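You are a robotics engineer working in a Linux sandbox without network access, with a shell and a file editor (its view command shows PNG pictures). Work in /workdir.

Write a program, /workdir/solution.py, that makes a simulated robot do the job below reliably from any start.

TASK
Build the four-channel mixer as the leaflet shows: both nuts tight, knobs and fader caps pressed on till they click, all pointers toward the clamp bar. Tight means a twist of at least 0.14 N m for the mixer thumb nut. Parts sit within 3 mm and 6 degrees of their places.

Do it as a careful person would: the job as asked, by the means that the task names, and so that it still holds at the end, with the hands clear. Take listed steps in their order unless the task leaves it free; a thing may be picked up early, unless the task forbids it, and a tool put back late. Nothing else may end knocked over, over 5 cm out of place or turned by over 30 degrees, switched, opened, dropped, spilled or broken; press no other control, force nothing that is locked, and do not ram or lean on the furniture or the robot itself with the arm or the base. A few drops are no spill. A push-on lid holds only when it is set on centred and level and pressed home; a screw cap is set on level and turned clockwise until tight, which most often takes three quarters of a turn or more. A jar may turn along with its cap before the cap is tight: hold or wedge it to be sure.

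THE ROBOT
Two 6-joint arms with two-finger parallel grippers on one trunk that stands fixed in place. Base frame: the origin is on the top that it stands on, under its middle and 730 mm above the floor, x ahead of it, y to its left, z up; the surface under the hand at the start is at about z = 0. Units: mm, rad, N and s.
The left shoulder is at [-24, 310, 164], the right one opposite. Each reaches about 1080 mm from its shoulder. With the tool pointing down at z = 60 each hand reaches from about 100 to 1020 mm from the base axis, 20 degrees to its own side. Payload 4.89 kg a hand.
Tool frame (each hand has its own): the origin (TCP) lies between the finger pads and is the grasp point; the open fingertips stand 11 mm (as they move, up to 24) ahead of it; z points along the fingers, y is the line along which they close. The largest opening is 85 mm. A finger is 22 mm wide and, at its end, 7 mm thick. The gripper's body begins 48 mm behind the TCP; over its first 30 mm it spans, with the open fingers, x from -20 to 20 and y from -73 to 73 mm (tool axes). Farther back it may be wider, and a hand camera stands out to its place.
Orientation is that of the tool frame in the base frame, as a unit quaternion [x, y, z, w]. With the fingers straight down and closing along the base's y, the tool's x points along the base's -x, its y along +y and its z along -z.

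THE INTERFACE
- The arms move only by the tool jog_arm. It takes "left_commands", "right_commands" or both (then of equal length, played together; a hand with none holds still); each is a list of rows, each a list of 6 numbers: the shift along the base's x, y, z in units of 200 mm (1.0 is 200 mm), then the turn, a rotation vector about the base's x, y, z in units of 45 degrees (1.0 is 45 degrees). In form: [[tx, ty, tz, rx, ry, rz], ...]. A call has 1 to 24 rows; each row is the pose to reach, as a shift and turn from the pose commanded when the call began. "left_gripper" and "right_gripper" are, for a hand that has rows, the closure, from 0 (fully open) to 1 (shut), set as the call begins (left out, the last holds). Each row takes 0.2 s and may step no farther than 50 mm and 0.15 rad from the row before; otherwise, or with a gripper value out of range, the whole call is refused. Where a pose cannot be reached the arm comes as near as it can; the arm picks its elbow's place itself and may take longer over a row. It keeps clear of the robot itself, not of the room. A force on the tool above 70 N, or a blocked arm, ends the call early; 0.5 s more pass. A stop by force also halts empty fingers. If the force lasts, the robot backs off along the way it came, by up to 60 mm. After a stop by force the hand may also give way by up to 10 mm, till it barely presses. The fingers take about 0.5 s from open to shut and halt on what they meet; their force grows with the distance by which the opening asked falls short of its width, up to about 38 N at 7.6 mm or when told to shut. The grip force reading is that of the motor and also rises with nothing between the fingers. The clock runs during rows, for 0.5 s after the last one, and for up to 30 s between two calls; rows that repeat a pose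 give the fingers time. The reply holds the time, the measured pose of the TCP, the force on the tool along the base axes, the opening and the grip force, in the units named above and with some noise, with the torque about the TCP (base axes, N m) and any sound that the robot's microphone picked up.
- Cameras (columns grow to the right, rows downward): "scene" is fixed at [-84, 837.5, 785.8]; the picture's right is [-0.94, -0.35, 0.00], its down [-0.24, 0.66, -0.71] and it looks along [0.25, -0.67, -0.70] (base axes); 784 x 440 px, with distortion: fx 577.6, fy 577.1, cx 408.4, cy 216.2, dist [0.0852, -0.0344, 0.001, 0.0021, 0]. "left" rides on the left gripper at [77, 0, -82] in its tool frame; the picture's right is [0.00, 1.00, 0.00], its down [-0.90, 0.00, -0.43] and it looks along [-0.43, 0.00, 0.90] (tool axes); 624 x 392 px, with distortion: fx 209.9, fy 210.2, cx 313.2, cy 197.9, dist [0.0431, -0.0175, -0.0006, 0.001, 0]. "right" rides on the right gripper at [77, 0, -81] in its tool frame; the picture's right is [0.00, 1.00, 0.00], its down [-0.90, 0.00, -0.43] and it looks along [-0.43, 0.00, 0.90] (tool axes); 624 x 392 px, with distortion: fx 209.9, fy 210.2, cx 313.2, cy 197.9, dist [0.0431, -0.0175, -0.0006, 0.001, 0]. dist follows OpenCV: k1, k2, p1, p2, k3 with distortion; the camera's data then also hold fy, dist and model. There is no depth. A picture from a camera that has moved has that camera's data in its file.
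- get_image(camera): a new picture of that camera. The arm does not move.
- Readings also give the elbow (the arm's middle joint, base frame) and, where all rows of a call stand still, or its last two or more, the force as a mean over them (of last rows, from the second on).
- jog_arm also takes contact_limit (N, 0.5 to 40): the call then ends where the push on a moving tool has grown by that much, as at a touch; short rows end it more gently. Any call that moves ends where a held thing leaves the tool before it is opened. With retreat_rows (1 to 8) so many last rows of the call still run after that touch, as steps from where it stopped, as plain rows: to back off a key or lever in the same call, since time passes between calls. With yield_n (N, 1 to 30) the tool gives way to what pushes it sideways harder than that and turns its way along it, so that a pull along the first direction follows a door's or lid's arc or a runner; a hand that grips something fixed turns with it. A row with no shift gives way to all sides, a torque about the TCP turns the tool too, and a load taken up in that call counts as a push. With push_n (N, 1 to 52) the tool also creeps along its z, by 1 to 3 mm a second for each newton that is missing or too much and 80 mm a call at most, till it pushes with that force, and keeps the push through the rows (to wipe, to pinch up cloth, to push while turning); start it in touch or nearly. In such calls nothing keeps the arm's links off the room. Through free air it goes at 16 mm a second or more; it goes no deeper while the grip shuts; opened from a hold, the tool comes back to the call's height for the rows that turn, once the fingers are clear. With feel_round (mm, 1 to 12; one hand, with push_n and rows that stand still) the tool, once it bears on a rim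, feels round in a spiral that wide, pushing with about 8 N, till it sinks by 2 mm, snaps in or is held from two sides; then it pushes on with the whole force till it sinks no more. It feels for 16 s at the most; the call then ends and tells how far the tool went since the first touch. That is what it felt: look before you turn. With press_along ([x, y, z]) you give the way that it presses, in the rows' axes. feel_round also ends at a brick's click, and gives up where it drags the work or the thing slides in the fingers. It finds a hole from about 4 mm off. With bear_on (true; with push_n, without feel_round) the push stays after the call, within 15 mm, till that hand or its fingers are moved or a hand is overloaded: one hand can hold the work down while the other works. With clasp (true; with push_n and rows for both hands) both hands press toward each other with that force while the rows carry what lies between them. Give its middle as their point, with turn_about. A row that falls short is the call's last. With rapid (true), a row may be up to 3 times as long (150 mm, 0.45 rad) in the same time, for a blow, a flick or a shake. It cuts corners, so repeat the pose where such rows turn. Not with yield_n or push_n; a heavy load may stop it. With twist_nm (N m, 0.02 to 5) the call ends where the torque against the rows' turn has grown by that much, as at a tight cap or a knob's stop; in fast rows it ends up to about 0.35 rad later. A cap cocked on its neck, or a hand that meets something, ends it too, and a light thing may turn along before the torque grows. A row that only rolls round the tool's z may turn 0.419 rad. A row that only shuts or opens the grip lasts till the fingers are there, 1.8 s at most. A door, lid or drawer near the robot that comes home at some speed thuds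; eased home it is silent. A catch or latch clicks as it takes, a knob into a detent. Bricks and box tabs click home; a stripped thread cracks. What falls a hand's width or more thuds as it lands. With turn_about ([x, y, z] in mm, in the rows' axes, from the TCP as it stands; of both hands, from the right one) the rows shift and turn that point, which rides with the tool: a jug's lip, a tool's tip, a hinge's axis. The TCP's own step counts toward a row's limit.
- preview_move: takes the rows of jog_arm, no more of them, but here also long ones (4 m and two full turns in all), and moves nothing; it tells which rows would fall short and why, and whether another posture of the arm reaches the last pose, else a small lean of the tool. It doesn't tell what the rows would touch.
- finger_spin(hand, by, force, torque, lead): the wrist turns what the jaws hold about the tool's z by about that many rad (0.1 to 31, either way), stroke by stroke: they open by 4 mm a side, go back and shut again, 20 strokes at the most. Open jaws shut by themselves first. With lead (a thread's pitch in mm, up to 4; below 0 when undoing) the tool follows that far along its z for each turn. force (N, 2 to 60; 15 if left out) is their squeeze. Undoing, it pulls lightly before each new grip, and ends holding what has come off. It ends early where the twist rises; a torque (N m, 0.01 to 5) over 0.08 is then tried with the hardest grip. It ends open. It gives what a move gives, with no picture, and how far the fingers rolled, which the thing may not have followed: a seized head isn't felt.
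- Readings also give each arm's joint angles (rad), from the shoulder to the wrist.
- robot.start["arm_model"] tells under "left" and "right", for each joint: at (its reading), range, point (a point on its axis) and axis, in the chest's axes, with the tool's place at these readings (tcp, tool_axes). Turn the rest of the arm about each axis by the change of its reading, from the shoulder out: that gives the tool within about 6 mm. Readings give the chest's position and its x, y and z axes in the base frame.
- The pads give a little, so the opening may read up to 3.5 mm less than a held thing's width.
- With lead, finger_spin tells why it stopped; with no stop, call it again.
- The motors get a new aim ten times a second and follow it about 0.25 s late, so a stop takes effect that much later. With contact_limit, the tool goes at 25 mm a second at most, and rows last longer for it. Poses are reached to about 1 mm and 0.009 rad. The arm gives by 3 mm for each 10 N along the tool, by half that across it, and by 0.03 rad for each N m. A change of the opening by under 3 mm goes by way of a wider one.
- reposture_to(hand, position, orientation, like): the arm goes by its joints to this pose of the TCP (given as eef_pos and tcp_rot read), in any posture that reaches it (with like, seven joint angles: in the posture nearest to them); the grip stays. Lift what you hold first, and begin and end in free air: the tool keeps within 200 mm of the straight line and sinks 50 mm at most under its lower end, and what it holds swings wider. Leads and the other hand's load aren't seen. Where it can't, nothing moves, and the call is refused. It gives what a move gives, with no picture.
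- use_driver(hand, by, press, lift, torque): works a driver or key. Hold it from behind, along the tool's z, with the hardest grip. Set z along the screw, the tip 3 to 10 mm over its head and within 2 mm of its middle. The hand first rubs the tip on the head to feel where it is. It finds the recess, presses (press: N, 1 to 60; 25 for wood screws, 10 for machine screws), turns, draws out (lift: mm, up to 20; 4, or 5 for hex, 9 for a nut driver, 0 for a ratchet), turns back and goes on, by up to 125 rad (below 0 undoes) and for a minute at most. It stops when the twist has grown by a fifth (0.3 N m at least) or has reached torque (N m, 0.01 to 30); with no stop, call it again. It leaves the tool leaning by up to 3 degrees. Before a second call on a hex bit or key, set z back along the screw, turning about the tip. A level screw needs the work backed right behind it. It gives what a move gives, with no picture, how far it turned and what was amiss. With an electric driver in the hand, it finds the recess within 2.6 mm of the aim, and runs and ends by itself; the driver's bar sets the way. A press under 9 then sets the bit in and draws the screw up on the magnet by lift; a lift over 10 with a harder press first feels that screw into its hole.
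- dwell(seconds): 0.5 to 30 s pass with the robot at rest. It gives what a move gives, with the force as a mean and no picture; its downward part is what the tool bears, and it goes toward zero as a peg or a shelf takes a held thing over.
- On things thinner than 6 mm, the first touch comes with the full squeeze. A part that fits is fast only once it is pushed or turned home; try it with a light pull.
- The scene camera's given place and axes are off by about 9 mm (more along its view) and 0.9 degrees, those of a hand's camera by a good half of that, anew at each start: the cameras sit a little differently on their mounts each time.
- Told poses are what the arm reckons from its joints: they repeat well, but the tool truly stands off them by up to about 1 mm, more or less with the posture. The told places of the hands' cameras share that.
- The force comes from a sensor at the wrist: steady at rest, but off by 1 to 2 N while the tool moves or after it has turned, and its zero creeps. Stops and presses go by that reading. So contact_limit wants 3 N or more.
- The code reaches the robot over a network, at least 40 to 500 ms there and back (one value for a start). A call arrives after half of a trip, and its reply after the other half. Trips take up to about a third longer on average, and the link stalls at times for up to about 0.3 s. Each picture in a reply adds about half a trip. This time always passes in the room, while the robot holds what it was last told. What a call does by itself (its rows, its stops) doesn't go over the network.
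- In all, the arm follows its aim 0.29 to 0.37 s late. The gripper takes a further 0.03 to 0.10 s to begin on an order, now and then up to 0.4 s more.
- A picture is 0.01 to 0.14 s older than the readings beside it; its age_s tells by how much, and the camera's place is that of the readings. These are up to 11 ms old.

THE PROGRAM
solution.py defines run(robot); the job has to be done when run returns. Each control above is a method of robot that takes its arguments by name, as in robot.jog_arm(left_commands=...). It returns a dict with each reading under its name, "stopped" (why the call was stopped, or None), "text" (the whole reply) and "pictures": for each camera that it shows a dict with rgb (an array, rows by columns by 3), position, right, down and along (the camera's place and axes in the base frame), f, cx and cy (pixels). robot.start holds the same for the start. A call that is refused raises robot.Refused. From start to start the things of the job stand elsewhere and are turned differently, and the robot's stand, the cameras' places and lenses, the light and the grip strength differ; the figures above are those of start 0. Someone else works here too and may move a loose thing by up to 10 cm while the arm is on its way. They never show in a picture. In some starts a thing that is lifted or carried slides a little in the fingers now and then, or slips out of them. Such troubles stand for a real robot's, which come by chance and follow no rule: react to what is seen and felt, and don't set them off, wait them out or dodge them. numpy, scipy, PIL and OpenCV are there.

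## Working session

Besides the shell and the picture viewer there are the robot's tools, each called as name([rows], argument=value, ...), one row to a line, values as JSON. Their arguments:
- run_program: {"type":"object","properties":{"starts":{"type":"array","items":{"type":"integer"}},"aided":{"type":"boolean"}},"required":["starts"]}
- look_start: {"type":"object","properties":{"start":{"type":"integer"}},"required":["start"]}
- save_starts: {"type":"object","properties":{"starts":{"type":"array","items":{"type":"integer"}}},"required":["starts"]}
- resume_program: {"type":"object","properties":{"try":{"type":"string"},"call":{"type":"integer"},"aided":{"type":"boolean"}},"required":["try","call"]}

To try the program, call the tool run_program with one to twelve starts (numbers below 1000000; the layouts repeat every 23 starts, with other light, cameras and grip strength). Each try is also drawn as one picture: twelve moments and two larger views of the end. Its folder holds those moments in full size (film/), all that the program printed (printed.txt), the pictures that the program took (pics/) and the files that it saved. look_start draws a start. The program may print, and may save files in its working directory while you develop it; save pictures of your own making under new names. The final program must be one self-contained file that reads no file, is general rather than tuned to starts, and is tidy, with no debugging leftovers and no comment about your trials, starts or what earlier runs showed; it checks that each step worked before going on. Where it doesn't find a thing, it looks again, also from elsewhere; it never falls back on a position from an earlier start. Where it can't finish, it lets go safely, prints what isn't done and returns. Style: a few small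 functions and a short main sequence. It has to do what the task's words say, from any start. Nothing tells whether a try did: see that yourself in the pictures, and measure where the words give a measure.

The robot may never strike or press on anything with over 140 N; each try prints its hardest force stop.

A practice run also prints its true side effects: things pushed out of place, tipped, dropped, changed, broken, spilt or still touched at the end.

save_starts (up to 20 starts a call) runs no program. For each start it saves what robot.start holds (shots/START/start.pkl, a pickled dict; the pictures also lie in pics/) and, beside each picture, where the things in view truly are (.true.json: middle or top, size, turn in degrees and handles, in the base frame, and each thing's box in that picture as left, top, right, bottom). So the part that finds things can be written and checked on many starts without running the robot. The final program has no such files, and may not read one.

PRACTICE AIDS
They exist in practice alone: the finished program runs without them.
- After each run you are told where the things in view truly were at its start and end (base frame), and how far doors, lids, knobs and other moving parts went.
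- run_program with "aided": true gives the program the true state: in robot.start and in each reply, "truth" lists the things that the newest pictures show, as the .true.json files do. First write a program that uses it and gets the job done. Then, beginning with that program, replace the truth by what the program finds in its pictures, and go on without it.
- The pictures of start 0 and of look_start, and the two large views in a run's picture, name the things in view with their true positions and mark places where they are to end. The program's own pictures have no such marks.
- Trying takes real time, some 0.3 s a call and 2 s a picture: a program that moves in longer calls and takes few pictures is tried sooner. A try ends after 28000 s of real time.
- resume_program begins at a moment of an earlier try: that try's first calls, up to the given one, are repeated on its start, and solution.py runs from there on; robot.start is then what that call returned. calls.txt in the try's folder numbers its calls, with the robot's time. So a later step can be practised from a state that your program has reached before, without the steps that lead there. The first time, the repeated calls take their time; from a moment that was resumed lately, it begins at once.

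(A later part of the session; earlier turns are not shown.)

```bash
cd /workdir; cat src/30_vision.py src/40_arm.py src/50_kinds.py
```

```text
# ---------------------------------------------------------------- vision

def nudge(change):
    return shift(*change[:3]) @ turn(*change[3:6])


# Where the hand cameras are said to sit in their tool frames.
CAMERAS = {side: shift(76.9, 0, z) @ turn(y=radians(-25.49)) @ turn(z=pi / 2) for side, z in (("left", -81.8), ("right", -81.0))}


class View:
    """One picture of a hand camera."""

    def __init__(self, picture, side, mount, gap):
        self.told = shift(*picture["position"])
        self.told[:3, :3] = Rotation.from_matrix(np.c_[picture["right"], picture["down"], picture["along"]]).as_matrix()
        self.lens = np.array([[picture["f"], 0, picture["cx"]], [0, picture["fy"], picture["cy"]], [0, 0, 1]])
        self.distortion = np.array(picture["dist"], float)
        self.rgb = cv2.GaussianBlur(np.float32(picture["rgb"]), (0, 0), 0.6)
        self.logs = np.log(self.rgb + 8)
        dx, dy = self.slopes = [cv2.Scharr(self.logs, -1, k, 1 - k) / 32 for k in (1, 0)]
        xx, xy, yy = (cv2.GaussianBlur(dot(a, b), (0, 0), 1.3) for a, b in ((dx, dx), (dx, dy), (dy, dy)))
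        self.grain = np.dstack([yy - xx, -2 * xy]) / (xx + yy + 0.006)[..., None]  # the edges' direction, as a doubled angle
        self.tool, self.gap, self.covers = self.told @ inv(CAMERAS[side]), gap, []
        self.correct(mount)

    def correct(self, mount):
        """Applies the camera's mounting error and masks the fingers."""
        self.pose = self.told @ mount
        self.free = np.ones(self.rgb.shape[:2], np.float32)
        for corners in finger_hulls(self.gap):
            cv2.fillConvexPoly(self.free, cv2.convexHull(np.int32(self.pixels(apply(inv(self.pose) @ self.tool, corners)))), 0)

    def pixels(self, points):
        """Where points in the camera's frame show."""
        k1, k2, p1, p2, _ = self.distortion
        a, b = np.moveaxis(points[..., :2] / np.maximum(points[..., 2:], 1), -1, 0)
        r = np.minimum(a * a + b * b, 3.6)
        grow = 1 + k1 * r + k2 * r * r
        u, v = a * grow + 2 * p1 * a * b + p2 * (r + 2 * a * a), b * grow + p1 * (r + 2 * b * b) + 2 * p2 * a * b
        return np.stack([u * self.lens[0, 0] + self.lens[0, 2], v * self.lens[1, 1] + self.lens[1, 2]], -1)

    def rays(self, pixels):
        flat = cv2.undistortPoints(np.float64(pixels).reshape(-1, 1, 2), self.lens, self.distortion)[:, 0]
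        return unit(np.c_[flat, np.ones(len(flat))] @ self.pose[:3, :3].T)

    def among(self, solids):
        """The same view, allowing for what these solids hide."""
        view = copy(self)
        view.covers = solids
        return view

    def shows(self, point):
        local = apply(inv(self.pose), point[None])
        inside = local[0, 2] > 0.5 * norm(local[0, :2]) and sample(self.free, self.pixels(local)[None])[0, 0] > 0.99
        return inside and not hidden(self.covers, at(self.pose), point[None])[0]

    def rate(self, shape, poses):
        """Roughly, for many poses at once: the length of edge that the picture bears out, and the length in view."""
        relative = np.float32(inv(self.pose) @ poses)
        showing, bounding = shape.showing(at(inv(relative)))
        here, ahead = (self.pixels(apply(relative, np.float32(shape.points + s * shape.steps))) for s in (0, 1))
        u, v = np.moveaxis(ahead - here, -1, 0)
        length, grain = np.hypot(u, v) + 1e-6, sample(self.grain, here)
        normals = np.cross(shape.steps, shape.outward)
        sense = np.sign(at(inv(relative)) @ normals.T - dot(normals, shape.points))
        drop = sense * (u * dot(sample(self.slopes[1], here), shape.tints) - v * dot(sample(self.slopes[0], here), shape.tints)) / length
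        borne = (grain[..., 0] * (u * u - v * v) + grain[..., 1] * 2 * u * v) / length
        borne *= np.where(bounding & shape.tints.any(1), np.clip(drop / 0.04, 0, 1), 1)
        weight = showing * sample(self.free, here) * (1 + shape.printed)
        return (weight * borne).sum(1), (weight * length).sum(1)

    @cached_property
    def plan(self):
        """A 2 mm grid over the table, where it shows in the picture, and whether it does."""
        grid = np.dstack([*np.meshgrid(np.arange(-90, 600, 2.0), at(self.pose)[1] + np.arange(-400, 400, 2.0)), np.full((400, 345), 10)])
        local = apply(inv(self.pose), grid)
        pixels = np.float32(self.pixels(local))
        return grid, pixels, (sample(self.free, pixels) > 0.99) & (local[..., 2] > 1)

    def spots(self, colour, size):
        """Strength and ray of each roundish patch of this colour and about this size on the table."""
        grid, pixels, seen = self.plan
        level = cv2.remap(likeness(self.logs, colour), pixels, None, cv2.INTER_LINEAR, borderMode=cv2.BORDER_REPLICATE)
        level = cv2.GaussianBlur(level, (0, 0), size / 5)
        xx, xy, yy = (cv2.Sobel(level, -1, 2 - k, k) for k in range(3))
        level = -((xx + yy) / 2 + np.hypot((xx - yy) / 2, xy)) * (size / 6) ** 2 * seen
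        peaks = (level == cv2.dilate(level, np.ones((7, 7)))) & (level > 0.08)
        return zip(level[peaks], unit(grid[peaks] - at(self.pose)))

    def match(self, shape, relative, reach):
        """Pairs the visible edge points with the picture's edges within reach (pixels) across them."""
        pose = self.pose @ relative
        keep, bounding = shape.showing(at(inv(relative)))
        keep &= sample(self.free, self.pixels(apply(relative, shape.points))[None])[0] > 0.99
        keep[keep] = ~hidden([(pose, shape.solids)] + self.covers, at(self.pose), apply(pose, shape.points[keep]))
        if keep.sum() < 4:
            return None
        points = shape.points[keep]
        here, ahead, outside = self.pixels(apply(relative, points + 0.1 * np.stack([0 * points, shape.steps[keep], shape.outward[keep]])))
        along = unit(ahead - here)
        across = along[:, ::-1] * [1, -1]
        across *= np.sign(dot(across, outside - here))[:, None]
        offsets = np.arange(-reach - 1.5, reach + 1.6, 0.5)
        line = here[:, None] + offsets[:, None] * across[:, None]
        left, middle, right = (sample(self.rgb, line + s * along[:, None]) for s in (-0.7, 0, 0.7))
        profile = (left + middle + right) / 3
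        slope = norm(profile[:, 2:] - profile[:, :-2], axis=2)
        before, peak, after = slope[:, 1:-3], slope[:, 2:-2], slope[:, 3:-1]
        tints = (shape.tints * bounding[:, None])[keep][:, None]
        drop = dot(np.log((profile[:, :-6] + 8) / (profile[:, 6:] + 8)), tints) - 0.04 * tints.any(2)
        askew = norm(right - left, axis=2)[:, 3:-3]
        strength = peak ** 2 / (peak ** 2 + askew ** 2 + (2 + 0.025 * norm(profile[:, 3:-3], axis=2)) ** 2)
        strength *= (peak > before) & (peak >= after) & (drop >= 0)
        pick = np.arange(len(points)), (strength * np.exp(-(offsets[3:-3] / reach) ** 2)).argmax(1)
        offset = (offsets[3:-3] + np.clip(0.25 * (after - before) / (abs(2 * peak - before - after) + 1e-6), -0.25, 0.25))[pick]
        return Match(points, here + offset[:, None] * across, across, strength[pick], 10 * norm(ahead - here, axis=1) * (1 + shape.printed[keep]), offset)


Match = namedtuple("Match", "points found across strength length offset")


def sample(image, pixels):
    return cv2.remap(image, np.float32(pixels), None, cv2.INTER_LINEAR)


def likeness(logs, colour):
    """How well logarithmic colours pass for the named one."""
    r, g, b = np.moveaxis(logs, -1, 0)
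    if colour in ("white", "dark"):
        return np.minimum(r, b) if colour == "white" else -g
    lead = {"red": r - np.maximum(g, b) - abs(g - b) - 0.2, "green": g - np.maximum(r, b) - 0.05, "blue": b - np.maximum(r, g) - 0.1}
    return np.maximum(lead.get(colour, np.minimum(r, g) - b - 0.15), 0)


def adjust(terms, spread, reaches, change=None):
    """The change, expected within spread, that lays shapes on the pictures' edges.

    Each term is a view, a shape and a function of the view and the change that gives the shape's pose in the camera's frame.
    """
    spread = np.array(spread, float)
    change = np.zeros(len(spread)) if change is None else change
    for reach in reaches:
        pairs = [(view, match, place) for view, shape, place in terms if (match := view.match(shape, place(view, change), reach))]
        if not pairs:
            break

        def misses(trial):
            return np.concatenate([dot(m.found - v.pixels(apply(place(v, trial), m.points)), m.across) for v, m, place in pairs])

        miss, step = misses(change), 0 * change
        slopes = np.array([miss - misses(change + small) for small in np.eye(len(change)) * 1e-4]).T / 1e-4
        trust = np.concatenate([m.strength * np.minimum(m.length, 3) for _, m, _ in pairs])
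        for scale in (reach, reach / 2, reach / 4):
            weighted = slopes.T * trust / (1 + ((miss - slopes @ step) / scale) ** 2)
            step = np.linalg.solve(weighted @ slopes + np.diag(spread ** -2), weighted @ miss - change / spread ** 2)
        change = change + step
    return change


def agreement(shape, pose, views):
    """The share of the shape's visible edges that the pictures show, and their length in pixels."""
    matches = [match for view in views if (match := view.match(shape, inv(view.pose) @ pose, 2))]
    length = sum(m.length.sum() for m in matches)
    return sum((m.length * m.strength * np.exp(-(m.offset / 1.3) ** 2)).sum() for m in matches) / (length + 20), length



def rating(shape, poses, views):
    borne, length = np.sum([view.rate(shape, poses) for view in views], 0)
    return borne / (length + 0.5 * length.max() + 20)


def climb(shape, pose, views, spread, axes=np.eye(4)):
    """Random search near a pose, within spread along and about the axes, for one that the pictures bear out better."""
    random = np.random.default_rng(0)
    for scale in (1, 0.7, 0.5, 0.3):
        changes = (random.normal(size=(40 * np.count_nonzero(spread), 6)) * spread * scale).reshape(-1, 2, 3) @ axes[:3, :3].T
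        poses = np.repeat(pose[None], len(changes) + 1, 0)
        poses[1:, :3, 3] += changes[:, 0]
        poses[1:, :3, :3] = Rotation.from_rotvec(changes[:, 1]).as_matrix() @ pose[:3, :3]
        pose = poses[rating(shape, poses, views).argmax()]
    return pose


def fit(shape, pose, views, spread, axes=np.eye(4)):
    """The pose near the given one, within spread along and about the axes, that matches the pictures."""
    centred = shift(*at(pose) - at(axes)) @ axes
    rest = inv(centred) @ pose
    terms = [(view, shape, lambda v, change: inv(v.pose) @ centred @ nudge(change) @ rest) for view in views]
    return centred @ nudge(adjust(terms, np.add(spread, 1e-4), (4, 3, 2, 2))) @ rest

# ---------------------------------------------------------------- arm geometry

UPPER_ARM, FOREARM, SHOULDER_OFFSET, WRIST_OFFSET, WRIST_LINK, HAND = 425, 392, 138, 134, 100, 242


def tip_reach(gap):
    """How far the fingertips stand ahead of the TCP at this opening."""
    return 11 + 57.15 * (np.sqrt(1 - (gap / 114.3 - 0.088) ** 2) - 0.755)


def finger_points(gap):
    """Points on the fingers' surfaces, as balls (x, y, z, radius) in the tool frame."""
    tip = tip_reach(gap)
    return np.array([(x, side * (gap / 2 + out), tip - back, 0) for side in (-1, 1) for x in (-11, -4, 4, 11)
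                     for out, back in ((0, 0), (7, 0), (10, 10), (13, 20), (15, 32))])


def finger_hulls(gap):
    """Corner points of the pads and of the finger links, which hide what is behind them from the hand's camera."""
    tip, inner = tip_reach(gap), gap / 2
    pad = [(11.5, inner - 0.5, tip + 1), (11.5, inner + 9, tip + 1), (11.5, inner - 0.5, tip - 40), (11.5, inner + 15, tip - 25)]
    link = [(21, inner + 1, tip - 38), (21, inner + 15, tip - 37), (15, inner + 32, tip - 45), (12, 72, -62), (21, 6, -62)]
    return [np.array([(a * x, side * y, z) for x, y, z in part for a in (-1, 1)]) for part in (pad, link) for side in (-1, 1)]


def hand_balls(gap):
    """Balls round the finger links, the gripper's body and the camera."""
    tip = tip_reach(gap)
    half = [(gap / 2 + 10, tip - 46, 14), (gap / 2 + 21, tip - 53, 12), (gap / 4 + 36, tip / 2 - 64, 16), (50, -72, 18), (14, -80, 30)]
    body = [(0, 0, -z, 40) for z in (110, 140, 170)] + [(0, 0, -z, 44) for z in (205, 240, 260)]
    return np.array([(0, s * y, z, r) for y, z, r in half for s in (-1, 1)] + body + [(84, 0, -95, 27), (52, 0, -108, 16)])


def posture(foot, poses):
    """For each tool pose: balls round the arm's near links, round its wrist, and whether the joints allow it."""
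    side, up, axis = -np.sign(foot[1]), np.array([0, 0, 1.0]), poses[:, :3, 2]
    wrist = at(poses) - HAND * axis - foot
    span = np.hypot(wrist[:, 0], wrist[:, 1])
    azimuth = np.arctan2(wrist[:, 1], wrist[:, 0]) - side * np.arcsin(np.minimum(WRIST_OFFSET / span, 1))
    ahead = np.c_[np.cos(azimuth), np.sin(azimuth), 0 * azimuth]
    left = np.cross(up, ahead)
    link, inward = unit(np.cross(axis, left)), side * left
    joint = wrist - WRIST_LINK * link - WRIST_OFFSET * inward
    length = norm(joint, axis=1)
    bend = np.arccos(np.clip((UPPER_ARM ** 2 + length ** 2 - FOREARM ** 2) / (2 * UPPER_ARM * length), -1, 1))
    rise = np.arctan2(joint[:, 2], dot(joint, ahead)) + bend
    elbow = UPPER_ARM * (np.cos(rise)[:, None] * ahead + np.sin(rise)[:, None] * up)
    roll = np.arccos(np.clip(-dot(poses[:, :3, 0], link), -1, 1))
    allowed = (span > WRIST_OFFSET + 40) & (length > 135) & (length < 790) & (roll < radians(168)) & (abs(dot(axis, left)) < 0.92)

    def chain(a, b, radius, count):
        return [np.c_[foot + a + (b - a) * f, np.full(len(poses), radius)] for f in np.linspace(0, 1, count)]

    out = SHOULDER_OFFSET * inward
    near = chain(0 * out, out, 64, 4) + chain(out, elbow + out, 54, 9) + chain(elbow + out, elbow, 62, 3) + chain(elbow, 0.8 * joint + 0.2 * elbow, 44, 6)
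    far = chain(joint, wrist - WRIST_LINK * link, 47, 4) + chain(wrist - 1.15 * WRIST_LINK * link, wrist - 50 * link, 45, 2)
    return np.stack(near, 1), np.stack(far, 1), allowed


def carried(poses, balls):
    return np.concatenate([apply(poses, balls[:, :3]), np.broadcast_to(balls[:, 3:], (len(poses), len(balls), 1))], 2)


def room_between(a, b):
    """Least gap between two sets of balls, per pose."""
    squared = dot(a[..., :3], a[..., :3])[:, :, None] + dot(b[..., :3], b[..., :3])[:, None] - 2 * a[..., :3] @ np.swapaxes(b[..., :3], 1, 2)
    return (np.sqrt(abs(squared)) - a[:, :, None, 3] - b[:, None, :, 3]).min((1, 2))


def room_around(balls, solids):
    """Least gap between balls and solids, per pose, up to 50 mm."""
    least = np.full(len(balls), 50.0)
    for pose, blocks in solids if len(balls) else []:
        local = apply(inv(pose), balls[..., :3])
        low, high = (local - balls[..., 3:]).min((0, 1)), (local + balls[..., 3:]).max((0, 1))
        for block in blocks:
            if (np.maximum(low - block.centre, block.centre - high) - block.half).max() < 50:
                least = np.minimum(least, (distance(block, local) - balls[..., 3]).min(1))
    return least


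def as_balls(points, radius=0):
    return np.c_[points, np.full(len(points), radius)]


# ---------------------------------------------------------------- the parts

# A place to grip a part: the fingers close along the frame's y, and their tips go by depth past its origin.
# Handles that cost nothing serve for building the part in.
Handle = namedtuple("Handle", "frame width depth cost")
# A way to lie: the turns that it allows, how freely a pose is fitted, and by how much it must beat lying upright.
Rest = namedtuple("Rest", "turns spread handicap")
Step = namedtuple("Step", "kind place")


class Kind:
    """A sort of part. Anchors are its patches of colour; from rise above its place it is lowered, and let go at drop."""

    def __init__(self, name, blocks, anchors, tipped, leaning, handles, rise, drop=0, symmetry=1):
        self.name, self.anchors, self.handles, self.rise, self.drop = name, np.array(anchors, float), handles, rise, drop
        self.radius, self.round = max(blocks[0].half), blocks[0].sides > 4
        self.shape, self.sketch = Shape(blocks, 1 + self.radius / 40), Shape(blocks, 2.5 + self.radius / 10)
        self.balls = as_balls(self.sketch.points[~self.sketch.printed][::1 + 3 * self.round])
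        self.twins = spins(symmetry)
        self.level = np.array([2.5, 2.5, 0, 0, 0, 2.5 / self.radius])
        free = self.level + np.r_[0, 0, 2.5, [min(0.2, 400 / self.radius ** 2)] * 2, 0]
        self.rests = [Rest(np.array([yaw @ attitude for attitude in group for yaw in spins(int(16 + self.radius))]), spread, handicap)
                      for groups, spread, handicap in (([[np.eye(4)]], self.level, 0), (tipped, self.level, 0.03), (leaning, free, 0.05))
                      for group in groups]


def spins(count, phase=0.0):
    return [turn(z=2 * pi * (k + phase) / count) for k in range(count)]


def rolled(*angles, faces=(np.eye(4),)):
    return [turn(x=angle) @ face for angle in angles for face in faces]


QUARTER, KNOB_FLATS = turn(z=pi / 2), spins(8, 0.5)
STRIPS = {colour: Kind(f"{colour} strip", strip_blocks(colour), [(32, 0, 0), (-1, 0, 0), (-61, 0, 9)],
                       tipped=[rolled(1.46, -1.46)], leaning=[rolled(0.1, -0.1, faces=[QUARTER]), rolled(0.33, -0.33)],
                       handles=[Handle(shift(x), 37, 5.5, abs(x) / 25) for x in (0, -20, 20, -40, 40)]
                       + [Handle(shift(-61, 0, 9) @ QUARTER, 8, 2, 3), Handle(shift(-18, 0, -17) @ turn(x=pi / 2), 34, 4, 3)],
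                       rise=43, drop=6) for colour in CHANNELS}
BAR = Kind("clamp bar", BAR_BLOCKS, [(0, 97, 5)], tipped=[], leaning=[rolled(0.06, -0.06)],
           handles=[Handle(shift(y=y) @ QUARTER, 16, 2.5, abs(y) / 25) for y in (0, -25, 25, -50, 50)], rise=28, symmetry=2)
NUT = Kind("thumb nut", NUT_BLOCKS, [(0, 0, 2)], tipped=[rolled(pi / 2, faces=spins(12)[:6]), rolled(pi)], leaning=[rolled(0.3), rolled(0.8)],
           handles=[Handle(flat, 21.3, 3, 0) for flat in spins(12)[:6]] + [Handle(turn(x=pi / 2), 14, 4, 1)], rise=19, symmetry=12)
KNOBS = {colour: Kind(f"{colour} knob", knob_blocks(colour), [(0, 0, 0)],
                      tipped=[rolled(pi / 2, faces=KNOB_FLATS), rolled(pi)], leaning=[rolled(0.6, faces=KNOB_FLATS)],
                      handles=[Handle(flat, 15.2, 2, 0) for flat in KNOB_FLATS[:4]] + [Handle(KNOB_FLATS[0] @ turn(x=pi / 2), 17, 3, 1)],
                      rise=20) for colour in CHANNELS}
CAP = Kind("fader cap", CAP_BLOCKS, [(0, 0, 7), (0, 6, 0), (0, -6, 0)],
           tipped=[rolled(pi / 2, -pi / 2), rolled(pi / 2, faces=[QUARTER]), rolled(pi)], leaning=[rolled(0.6) + rolled(0.45, faces=[QUARTER])],
           handles=[Handle(np.eye(4), 12, 2, 0), Handle(QUARTER, 20, 2, 0.3), Handle(turn(x=pi / 2), 14, 2, 1)], rise=19, symmetry=2)

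# The leaflet's steps, with each part's place in the case's frame.
STEPS = ([Step(STRIPS[colour], shift(0, y)) for colour, y in CHANNELS.items()] + [Step(BAR, shift(59, 0, 5))]
         + [Step(NUT, shift(x, y, 17)) for x, y in STUDS]
         + [Step(KNOBS[colour], shift(x, y, 9)) for colour, y in CHANNELS.items() for x in SHAFTS]
         + [Step(CAP, shift(FADER, y, 8)) for y in CHANNELS.values()])
# The patches that give parts away: colour, size, and the kinds that have them.
CLUES = ([(colour, 16, [STRIPS[colour], KNOBS[colour]] + [NUT] * (colour == "yellow")) for colour in sorted(CHANNELS)]
         + [("dark", 6, [BAR]), ("white", 16, [CAP])])
```

```bash
cd /workdir; cat src/60_scene.py src/70_motion.py
```

```text
# ---------------------------------------------------------------- finding the parts

SURE, LIKELY, GONE = 0.55, 0.35, 0.22  # shares of a part's edges that the pictures show
CLOSE = 230  # range of a close view


def on_ray(view, ray, heights):
    return at(view.pose) + np.outer(np.subtract(heights, at(view.pose)[2]), ray / ray[2])


class Part:
    """A loose part, with the views that show it where it lies."""

    def __init__(self, kind, pose, views=(), score=1.0):
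        self.kind, self.pose, self.views, self.score = kind, pose, list(views), score
        self.studied = False

    @property
    def solid(self):
        return self.pose, self.kind.shape.solids


class Scene:
    """What is known of the workplace."""

    def __init__(self):
        self.bench = self.case = None
        self.loose, self.built = [], []

    def fixtures(self):
        return TRUNK + ([] if self.bench is None else [(self.bench @ pose, blocks) for pose, blocks in ROOM] + [(self.case, CASE_HULL)])

    def things(self, but=None, near=None):
        parts = self.loose + [Part(step.kind, self.case @ step.place) for step in self.built]
        return [p.solid for p in parts if p is not but and (near is None or norm(at(p.pose) - near) < 90 + p.kind.radius)]

    def solids(self, but=None, near=None):
        return self.fixtures() + self.things(but, near)

    def floor(self, points):
        """Height of the table, the board or the case under each point."""
        height = np.full(points.shape[:-1], -999.0)
        for pose, block in ((self.bench, TABLE), (self.bench, BOARD), (self.case, CASE_HULL[0])):
            over = (abs(apply(inv(pose), points) - block.centre) < block.half)[..., :2].all(-1)
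            height[over] = at(pose)[2] + block.centre[2] + block.half[2]
        return height

    def uneven(self, kind, poses, beyond):
        """For each pose of a part: whether the ground steps under it or so far beyond it."""
        return np.ptp(self.floor(apply(poses, kind.shape.corners + beyond * unit(kind.shape.corners))), axis=1) > 1

    def assembly(self, spacing=3):
        """The case with what has been built into it."""
        slots = [slot for colour, slot in SLOTS.items() if all(step.kind is not STRIPS[colour] for step in self.built)]
        parts = [block._replace(centre=block.centre + at(step.place)) for step in self.built for block in step.kind.shape.blocks]
        return Shape(CASE_FRAME + slots + parts, spacing)

    def follow_case(self, view, held=()):
        """Measures anew where the case stands; tells whether the view shows it."""
        shape, views, spread = self.assembly(), [view.among(list(held))], np.array([3, 3, 0, 0, 0, 0.03])
        case = fit(shape, self.case, views, spread)
        if agreement(shape, case, views)[0] < SURE:
            case = fit(shape, climb(self.assembly(10), case, views, 3 * spread), views, spread)
        if agreement(shape, case, views)[0] < LIKELY:
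            return False
        self.case = case
        return True

    def guesses(self, kind, rest, view, ray):
        """Poses that rest in this way, leaning only where the ground steps, and have a patch of colour about on the ray."""
        random = np.random.default_rng(0)
        poses = np.repeat(rest.turns, max(len(kind.anchors), 200 // len(rest.turns)), 0)
        anchors = apply(poses, kind.anchors)[np.arange(len(poses)), np.arange(len(poses)) % len(kind.anchors)]
        corners = apply(poses, kind.shape.corners)
        lowest = corners[..., 2:] < corners[..., 2:].min(1, keepdims=True) + 0.5
        feet, kept = (corners * lowest).sum(1) / lowest.sum(1), []
        for ground in (0, 9, FACE):
            poses[:, :3, 3] = on_ray(view, ray, ground + (anchors - feet)[:, 2]) - anchors
            poses[:, :2, 3] += random.normal(0, 16 / kind.radius, (len(poses), 2))
            kept.append(poses[abs(self.floor(at(poses) + feet) - ground) < 3])
        poses = np.concatenate(kept)
        return poses[self.uneven(kind, poses, 4) | (at(poses)[:, 2] > FACE)] if rest.spread[3] else poses

    def explain(self, kinds, view, ray, views):
        """The part that best accounts for a patch of colour on this ray."""
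        solids, options, parts = self.solids(near=on_ray(view, ray, [20])[0]), [], []
        for kind in kinds:
            for rest in kind.rests:
                poses = self.guesses(kind, rest, view, ray)
                poses = poses[room_around(as_balls(at(poses), 3)[:, None], solids) > 0]
                if len(poses):
                    poses = poses[np.argsort(-rating(kind.sketch, poses, [view]))[:40]]
                    seen = self.witnesses(views, at(poses[0])) or [view]
                    ratings = rating(kind.sketch, poses, seen)
                    options.append((ratings.max() - rest.handicap / 2, kind, rest, poses[ratings.argmax()], seen))
        for _, kind, rest, pose, seen in sorted(options, key=lambda option: -option[0])[:5]:
            pose = climb(kind.sketch, pose, seen, rest.spread)
            poses = np.r_[[pose], shift(*at(pose)) @ rest.turns]
            pose = fit(kind.shape, poses[rating(kind.sketch, poses, seen).argmax()], seen, rest.spread)
            parts.append(Part(kind, pose, seen, agreement(kind.shape, pose, seen)[0] - rest.handicap))
        return max(parts, key=lambda part: part.score, default=None)

    def witnesses(self, views, point):
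        """The three nearest views that show a point."""
        views = sorted(views, key=lambda view: norm(at(view.pose) - point))
        clear = (view for view in views if view.among(self.solids(near=point)).shows(point + [0, 0, 5]))
        return [view.among([(self.case, CASE_HULL[:1])] + self.things(near=point)) for view in islice(clear, 3)]

    def missing(self):
        return Counter(step.kind for step in STEPS) - Counter(item.kind for item in self.built + self.loose)

    def admit(self, part):
        if self.missing()[part.kind] and room_around(as_balls([at(part.pose)], 5)[None], self.things())[0] > 0:
            self.loose.append(part)

    def leads(self, views, colour, size):
        """Views and rays of the patches worth a closer look: strong ones first, those on the case last."""
        found = []
        for view in views:
            for strength, ray in view.spots(colour, size):
                high, low = on_ray(view, ray, [FACE + 8, 20])
                if self.floor(high[None])[0] > 10:
                    found.append((strength - 9, view, ray))
                elif self.floor(low[None])[0] > -10 and not hidden(self.fixtures(), at(view.pose), low[None])[0]:
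                    found.append((strength, view, ray))
        return [lead[1:] for lead in sorted(found, key=lambda lead: -lead[0]) if lead[0] > 0 or self.built]

    def search(self, views, enough=LIKELY):
        """Looks in these views for the parts whose places aren't known."""
        for colour, size, kinds in CLUES:
            doubtful = []
            for view, ray in self.leads(views, colour, size) if self.missing().keys() & set(kinds) else []:
                taken = [part.solid for part in self.loose] + [part.solid for part in doubtful if part.score > 0.45]
                if len(doubtful) > 20 or not self.missing().keys() & set(kinds):
                    break
                if room_around(as_balls(on_ray(view, ray, np.arange(0, 80, 3)), 3)[None], taken)[0] > 0:
                    if part := self.explain(kinds, view, ray, views):
                        (self.admit if part.score > SURE else doubtful.append)(part)
            for part in sorted(doubtful, key=lambda part: -part.score):
                if part.score > enough + 0.1 * (at(part.pose)[2] > FACE):
                    self.admit(part)

    def still_there(self, part, view):
        """How well a new view shows a part where it was; 1 if it doesn't show that place closely."""
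        view, shape = view.among(self.solids(part, at(part.pose))), part.kind.shape
        if norm(at(view.pose) - at(part.pose)) > CLOSE + 30 or not view.shows(at(part.pose) + [0, 0, 5]):
            return 1
        return agreement(shape, fit(shape, part.pose, [view], part.kind.level), [view])[0]

    def review(self, view, part):
        """Checks the parts in a close view and measures the given one anew; gives it, or None if it is gone."""
        self.loose.remove(part)
        views = [view] + (part.views if self.still_there(part, view) > GONE else [])
        self.loose = [other for other in self.loose if self.still_there(other, view) > GONE]
        found = self.explain([part.kind], view, unit(apply(part.pose, part.kind.anchors)[0] - at(view.pose)), views)
        if found and found.score > LIKELY:
            found.studied = part.studied and len(views) > 1
            self.admit(found)
        self.search([view], 0.45)
        return found if found in self.loose else None


# ---------------------------------------------------------------- moving an arm

class Stuck(Exception):
    """The job can't go on."""


def tool(x, y, z, yaw=0.0, lean_x=0.0, lean_y=0.0):
    """A tool pose; at no yaw and no lean the fingers point down, with the camera on the robot's side."""
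    return shift(x, y, z) @ turn(lean_x, lean_y) @ turn(z=yaw) @ DOWN


def above(pose, height):
    return shift(z=height) @ pose


class Arm:
    """One arm. While the other one works it waits at its home."""

    def __init__(self, robot, side, scene):
        self.robot, self.side, self.scene, self.other = robot, side, scene, None
        self.foot = np.add(robot.start["arm_model"][side]["point"][0], robot.start["chest position"])
        self.mount, self.load, self.hold, self.clicked = np.eye(4), None, None, False
        self.home = self.aim = View(robot.start["pictures"][side], side, self.mount, 85).tool
        self.bias = at(self.aim) - robot.start[f"{side}_eef_pos"]
        self.read(robot.start)

    def read(self, reply):
        self.pose = shift(*reply[f"{self.side}_eef_pos"] + self.bias)
        self.pose[:3, :3] = Rotation.from_quat(reply[f"{self.side}_tcp_rot"]).as_matrix()
        self.gap, self.text = reply[f"{self.side}_finger_gap"], reply["text"]
        self.clicked |= any(line.startswith("heard") and ("snap" in line or "click" in line) for line in self.text.splitlines())

    def look(self):
        view = View(self.robot.get_image(camera=self.side)["pictures"][self.side], self.side, self.mount, self.gap)
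        self.aim = self.pose = view.tool
        return view

    def play(self, poses, gap=None, **options):
        """Takes the tool through the poses, a row each; tells whether it got to the end."""
        if gap is not None:
            options[f"{self.side}_gripper"] = 1 - gap / 85
        for first in range(0, len(poses), 24):
            rows = np.array(poses[first:first + 24])
            options[f"{self.side}_commands"] = np.c_[(at(rows) - at(self.aim)) / 200, rotvec(rows @ inv(self.aim)) / (pi / 4)].tolist()
            reply = self.robot.jog_arm(**options)
            self.read(reply)
            stopped = reply["stopped"] or "out of reach" in self.text
            self.aim = self.pose if stopped or "push_n" in options else rows[-1]
            if stopped:
                return False
        return True

    def stay(self, rows=1, gap=None, **options):
        return self.play([self.aim] * rows, gap, **options)

    def coordinates(self, pose):
        """The arguments of tool() for a pose, with the yaw that the wrist can reach without unwinding."""
        x, y, _ = at(pose) - HAND * pose[:3, 2] - self.foot
        middle = np.arctan2(y, x) + np.sign(self.foot[1]) * np.arcsin(min(1, WRIST_OFFSET / np.hypot(x, y)))
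        return (*at(pose), middle + wrap(heading(pose @ DOWN) - middle), *tilt(pose @ DOWN)[:2])

    def slide(self, goal, gap=None, **options):
        """Goes straight to a pose nearby."""
        return self.play([tool(*point) for point in between(self.coordinates(self.aim), self.coordinates(goal), 20, 0.1)], gap, **options)

    def balls(self, poses, gap):
        near, far, allowed = posture(self.foot, poses)
        return near, far, carried(poses, hand_balls(gap)), allowed

    def margin(self, poses, gap, solids, load=False):
        """For each tool pose: the room to spare round the fingers, the load, the hand and the arm."""
        near, far, hand, allowed = self.balls(poses, gap)
        links, tips = np.concatenate([near[:, 6:], far], 1), finger_points(gap)
        if load:
            tips = np.r_[tips, carried(self.hold[None], self.load.balls)[0]]
        other = np.concatenate(self.other.balls(self.other.home[None], 50)[:3], 1)
        coarse = [room_around(hand, solids) - 4, room_around(links, solids) - 8, room_between(hand, near) - 8,
                  room_between(np.concatenate([links, hand], 1), other) - 25]
        return np.where(allowed, np.minimum(room_around(carried(poses, tips), solids) - 1.2, 2 * np.min(coarse, 0)), -99)

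    def route(self, goal, gap):
        """The legs of a short, free way to the goal, or None. Near its ends it may be as narrow as they are."""
        solids, gaps = self.scene.solids(), {round(self.gap), round(gap)}

        def margin(points):
            return np.min([self.margin(np.array([tool(*point) for point in points]), width, solids, self.load) for width in gaps], 0)

        def exits(here):
            backed, clear = self.coordinates(tool(*here) @ shift(z=-70)), (320, here[1], 200, here[3], 0, 0)
            raised = [(*here[:2], z, *here[3:]) for z in (105, 135, 165, 230) if z > here[2] + 5]
            return [[here], [here, backed, clear], [here, *raised[:1], clear]] + [[here, corner] for corner in raised + [backed]]

        @lru_cache(None)
        def free(a, b):
            points = between(a, b, 12, 0.08)
            away = norm((points[:, None] - ends) * (1, 1, 0, 60, 150, 150), axis=2)
            return (margin(points) >= np.minimum(12, (narrowest + 0.1 * away).min(1))).all()

        def length(corners):
            steps = np.diff(corners, axis=0)
            return np.maximum(norm(steps[:, :3], axis=1), 200 * norm(steps[:, 3:], axis=1)).sum() + 60 * len(corners)

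        ends = [self.coordinates(self.aim), self.coordinates(goal)]
        narrowest = margin(ends) - 2
        for corners in sorted((out + back[::-1] for out in exits(ends[0]) for back in exits(ends[1])), key=length):
            legs = list(zip(corners, corners[1:]))
            if narrowest[1] > -4 and all(free(*leg) for leg in legs):
                return legs

    def go(self, goal, gap=None):
        """Goes to the goal round whatever is in the way; tells whether it got there."""
        if norm(at(self.other.aim) - at(self.other.home)) > 8 and not self.other.go(self.other.home, 0):
            raise Stuck(f"the {self.other.side} arm can't make way")
        legs = self.route(goal, self.gap if gap is None else gap)
        pace = (45, 0.14) if self.load else (55, 0.33)
        rows = [tool(*point) for a, b in legs or [] for point in (*between(a, b, *pace), b)]
        return bool(rows) and self.play(rows, gap, rapid=not self.load)

    def settle_at(self, home):
        if not self.go(home, 0):
            raise Stuck(f"the {self.side} arm can't get out of the way")
        self.home = home


def between(a, b, step, swing):
    """Even steps from one set of tool coordinates to another."""
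    change = np.subtract(b, a)
    count = int(max(norm(change[:3]) / step, (abs(change[3]) + norm(change[4:])) / swing)) + 1
    return np.linspace(a, b, count + 1)[1:]
```

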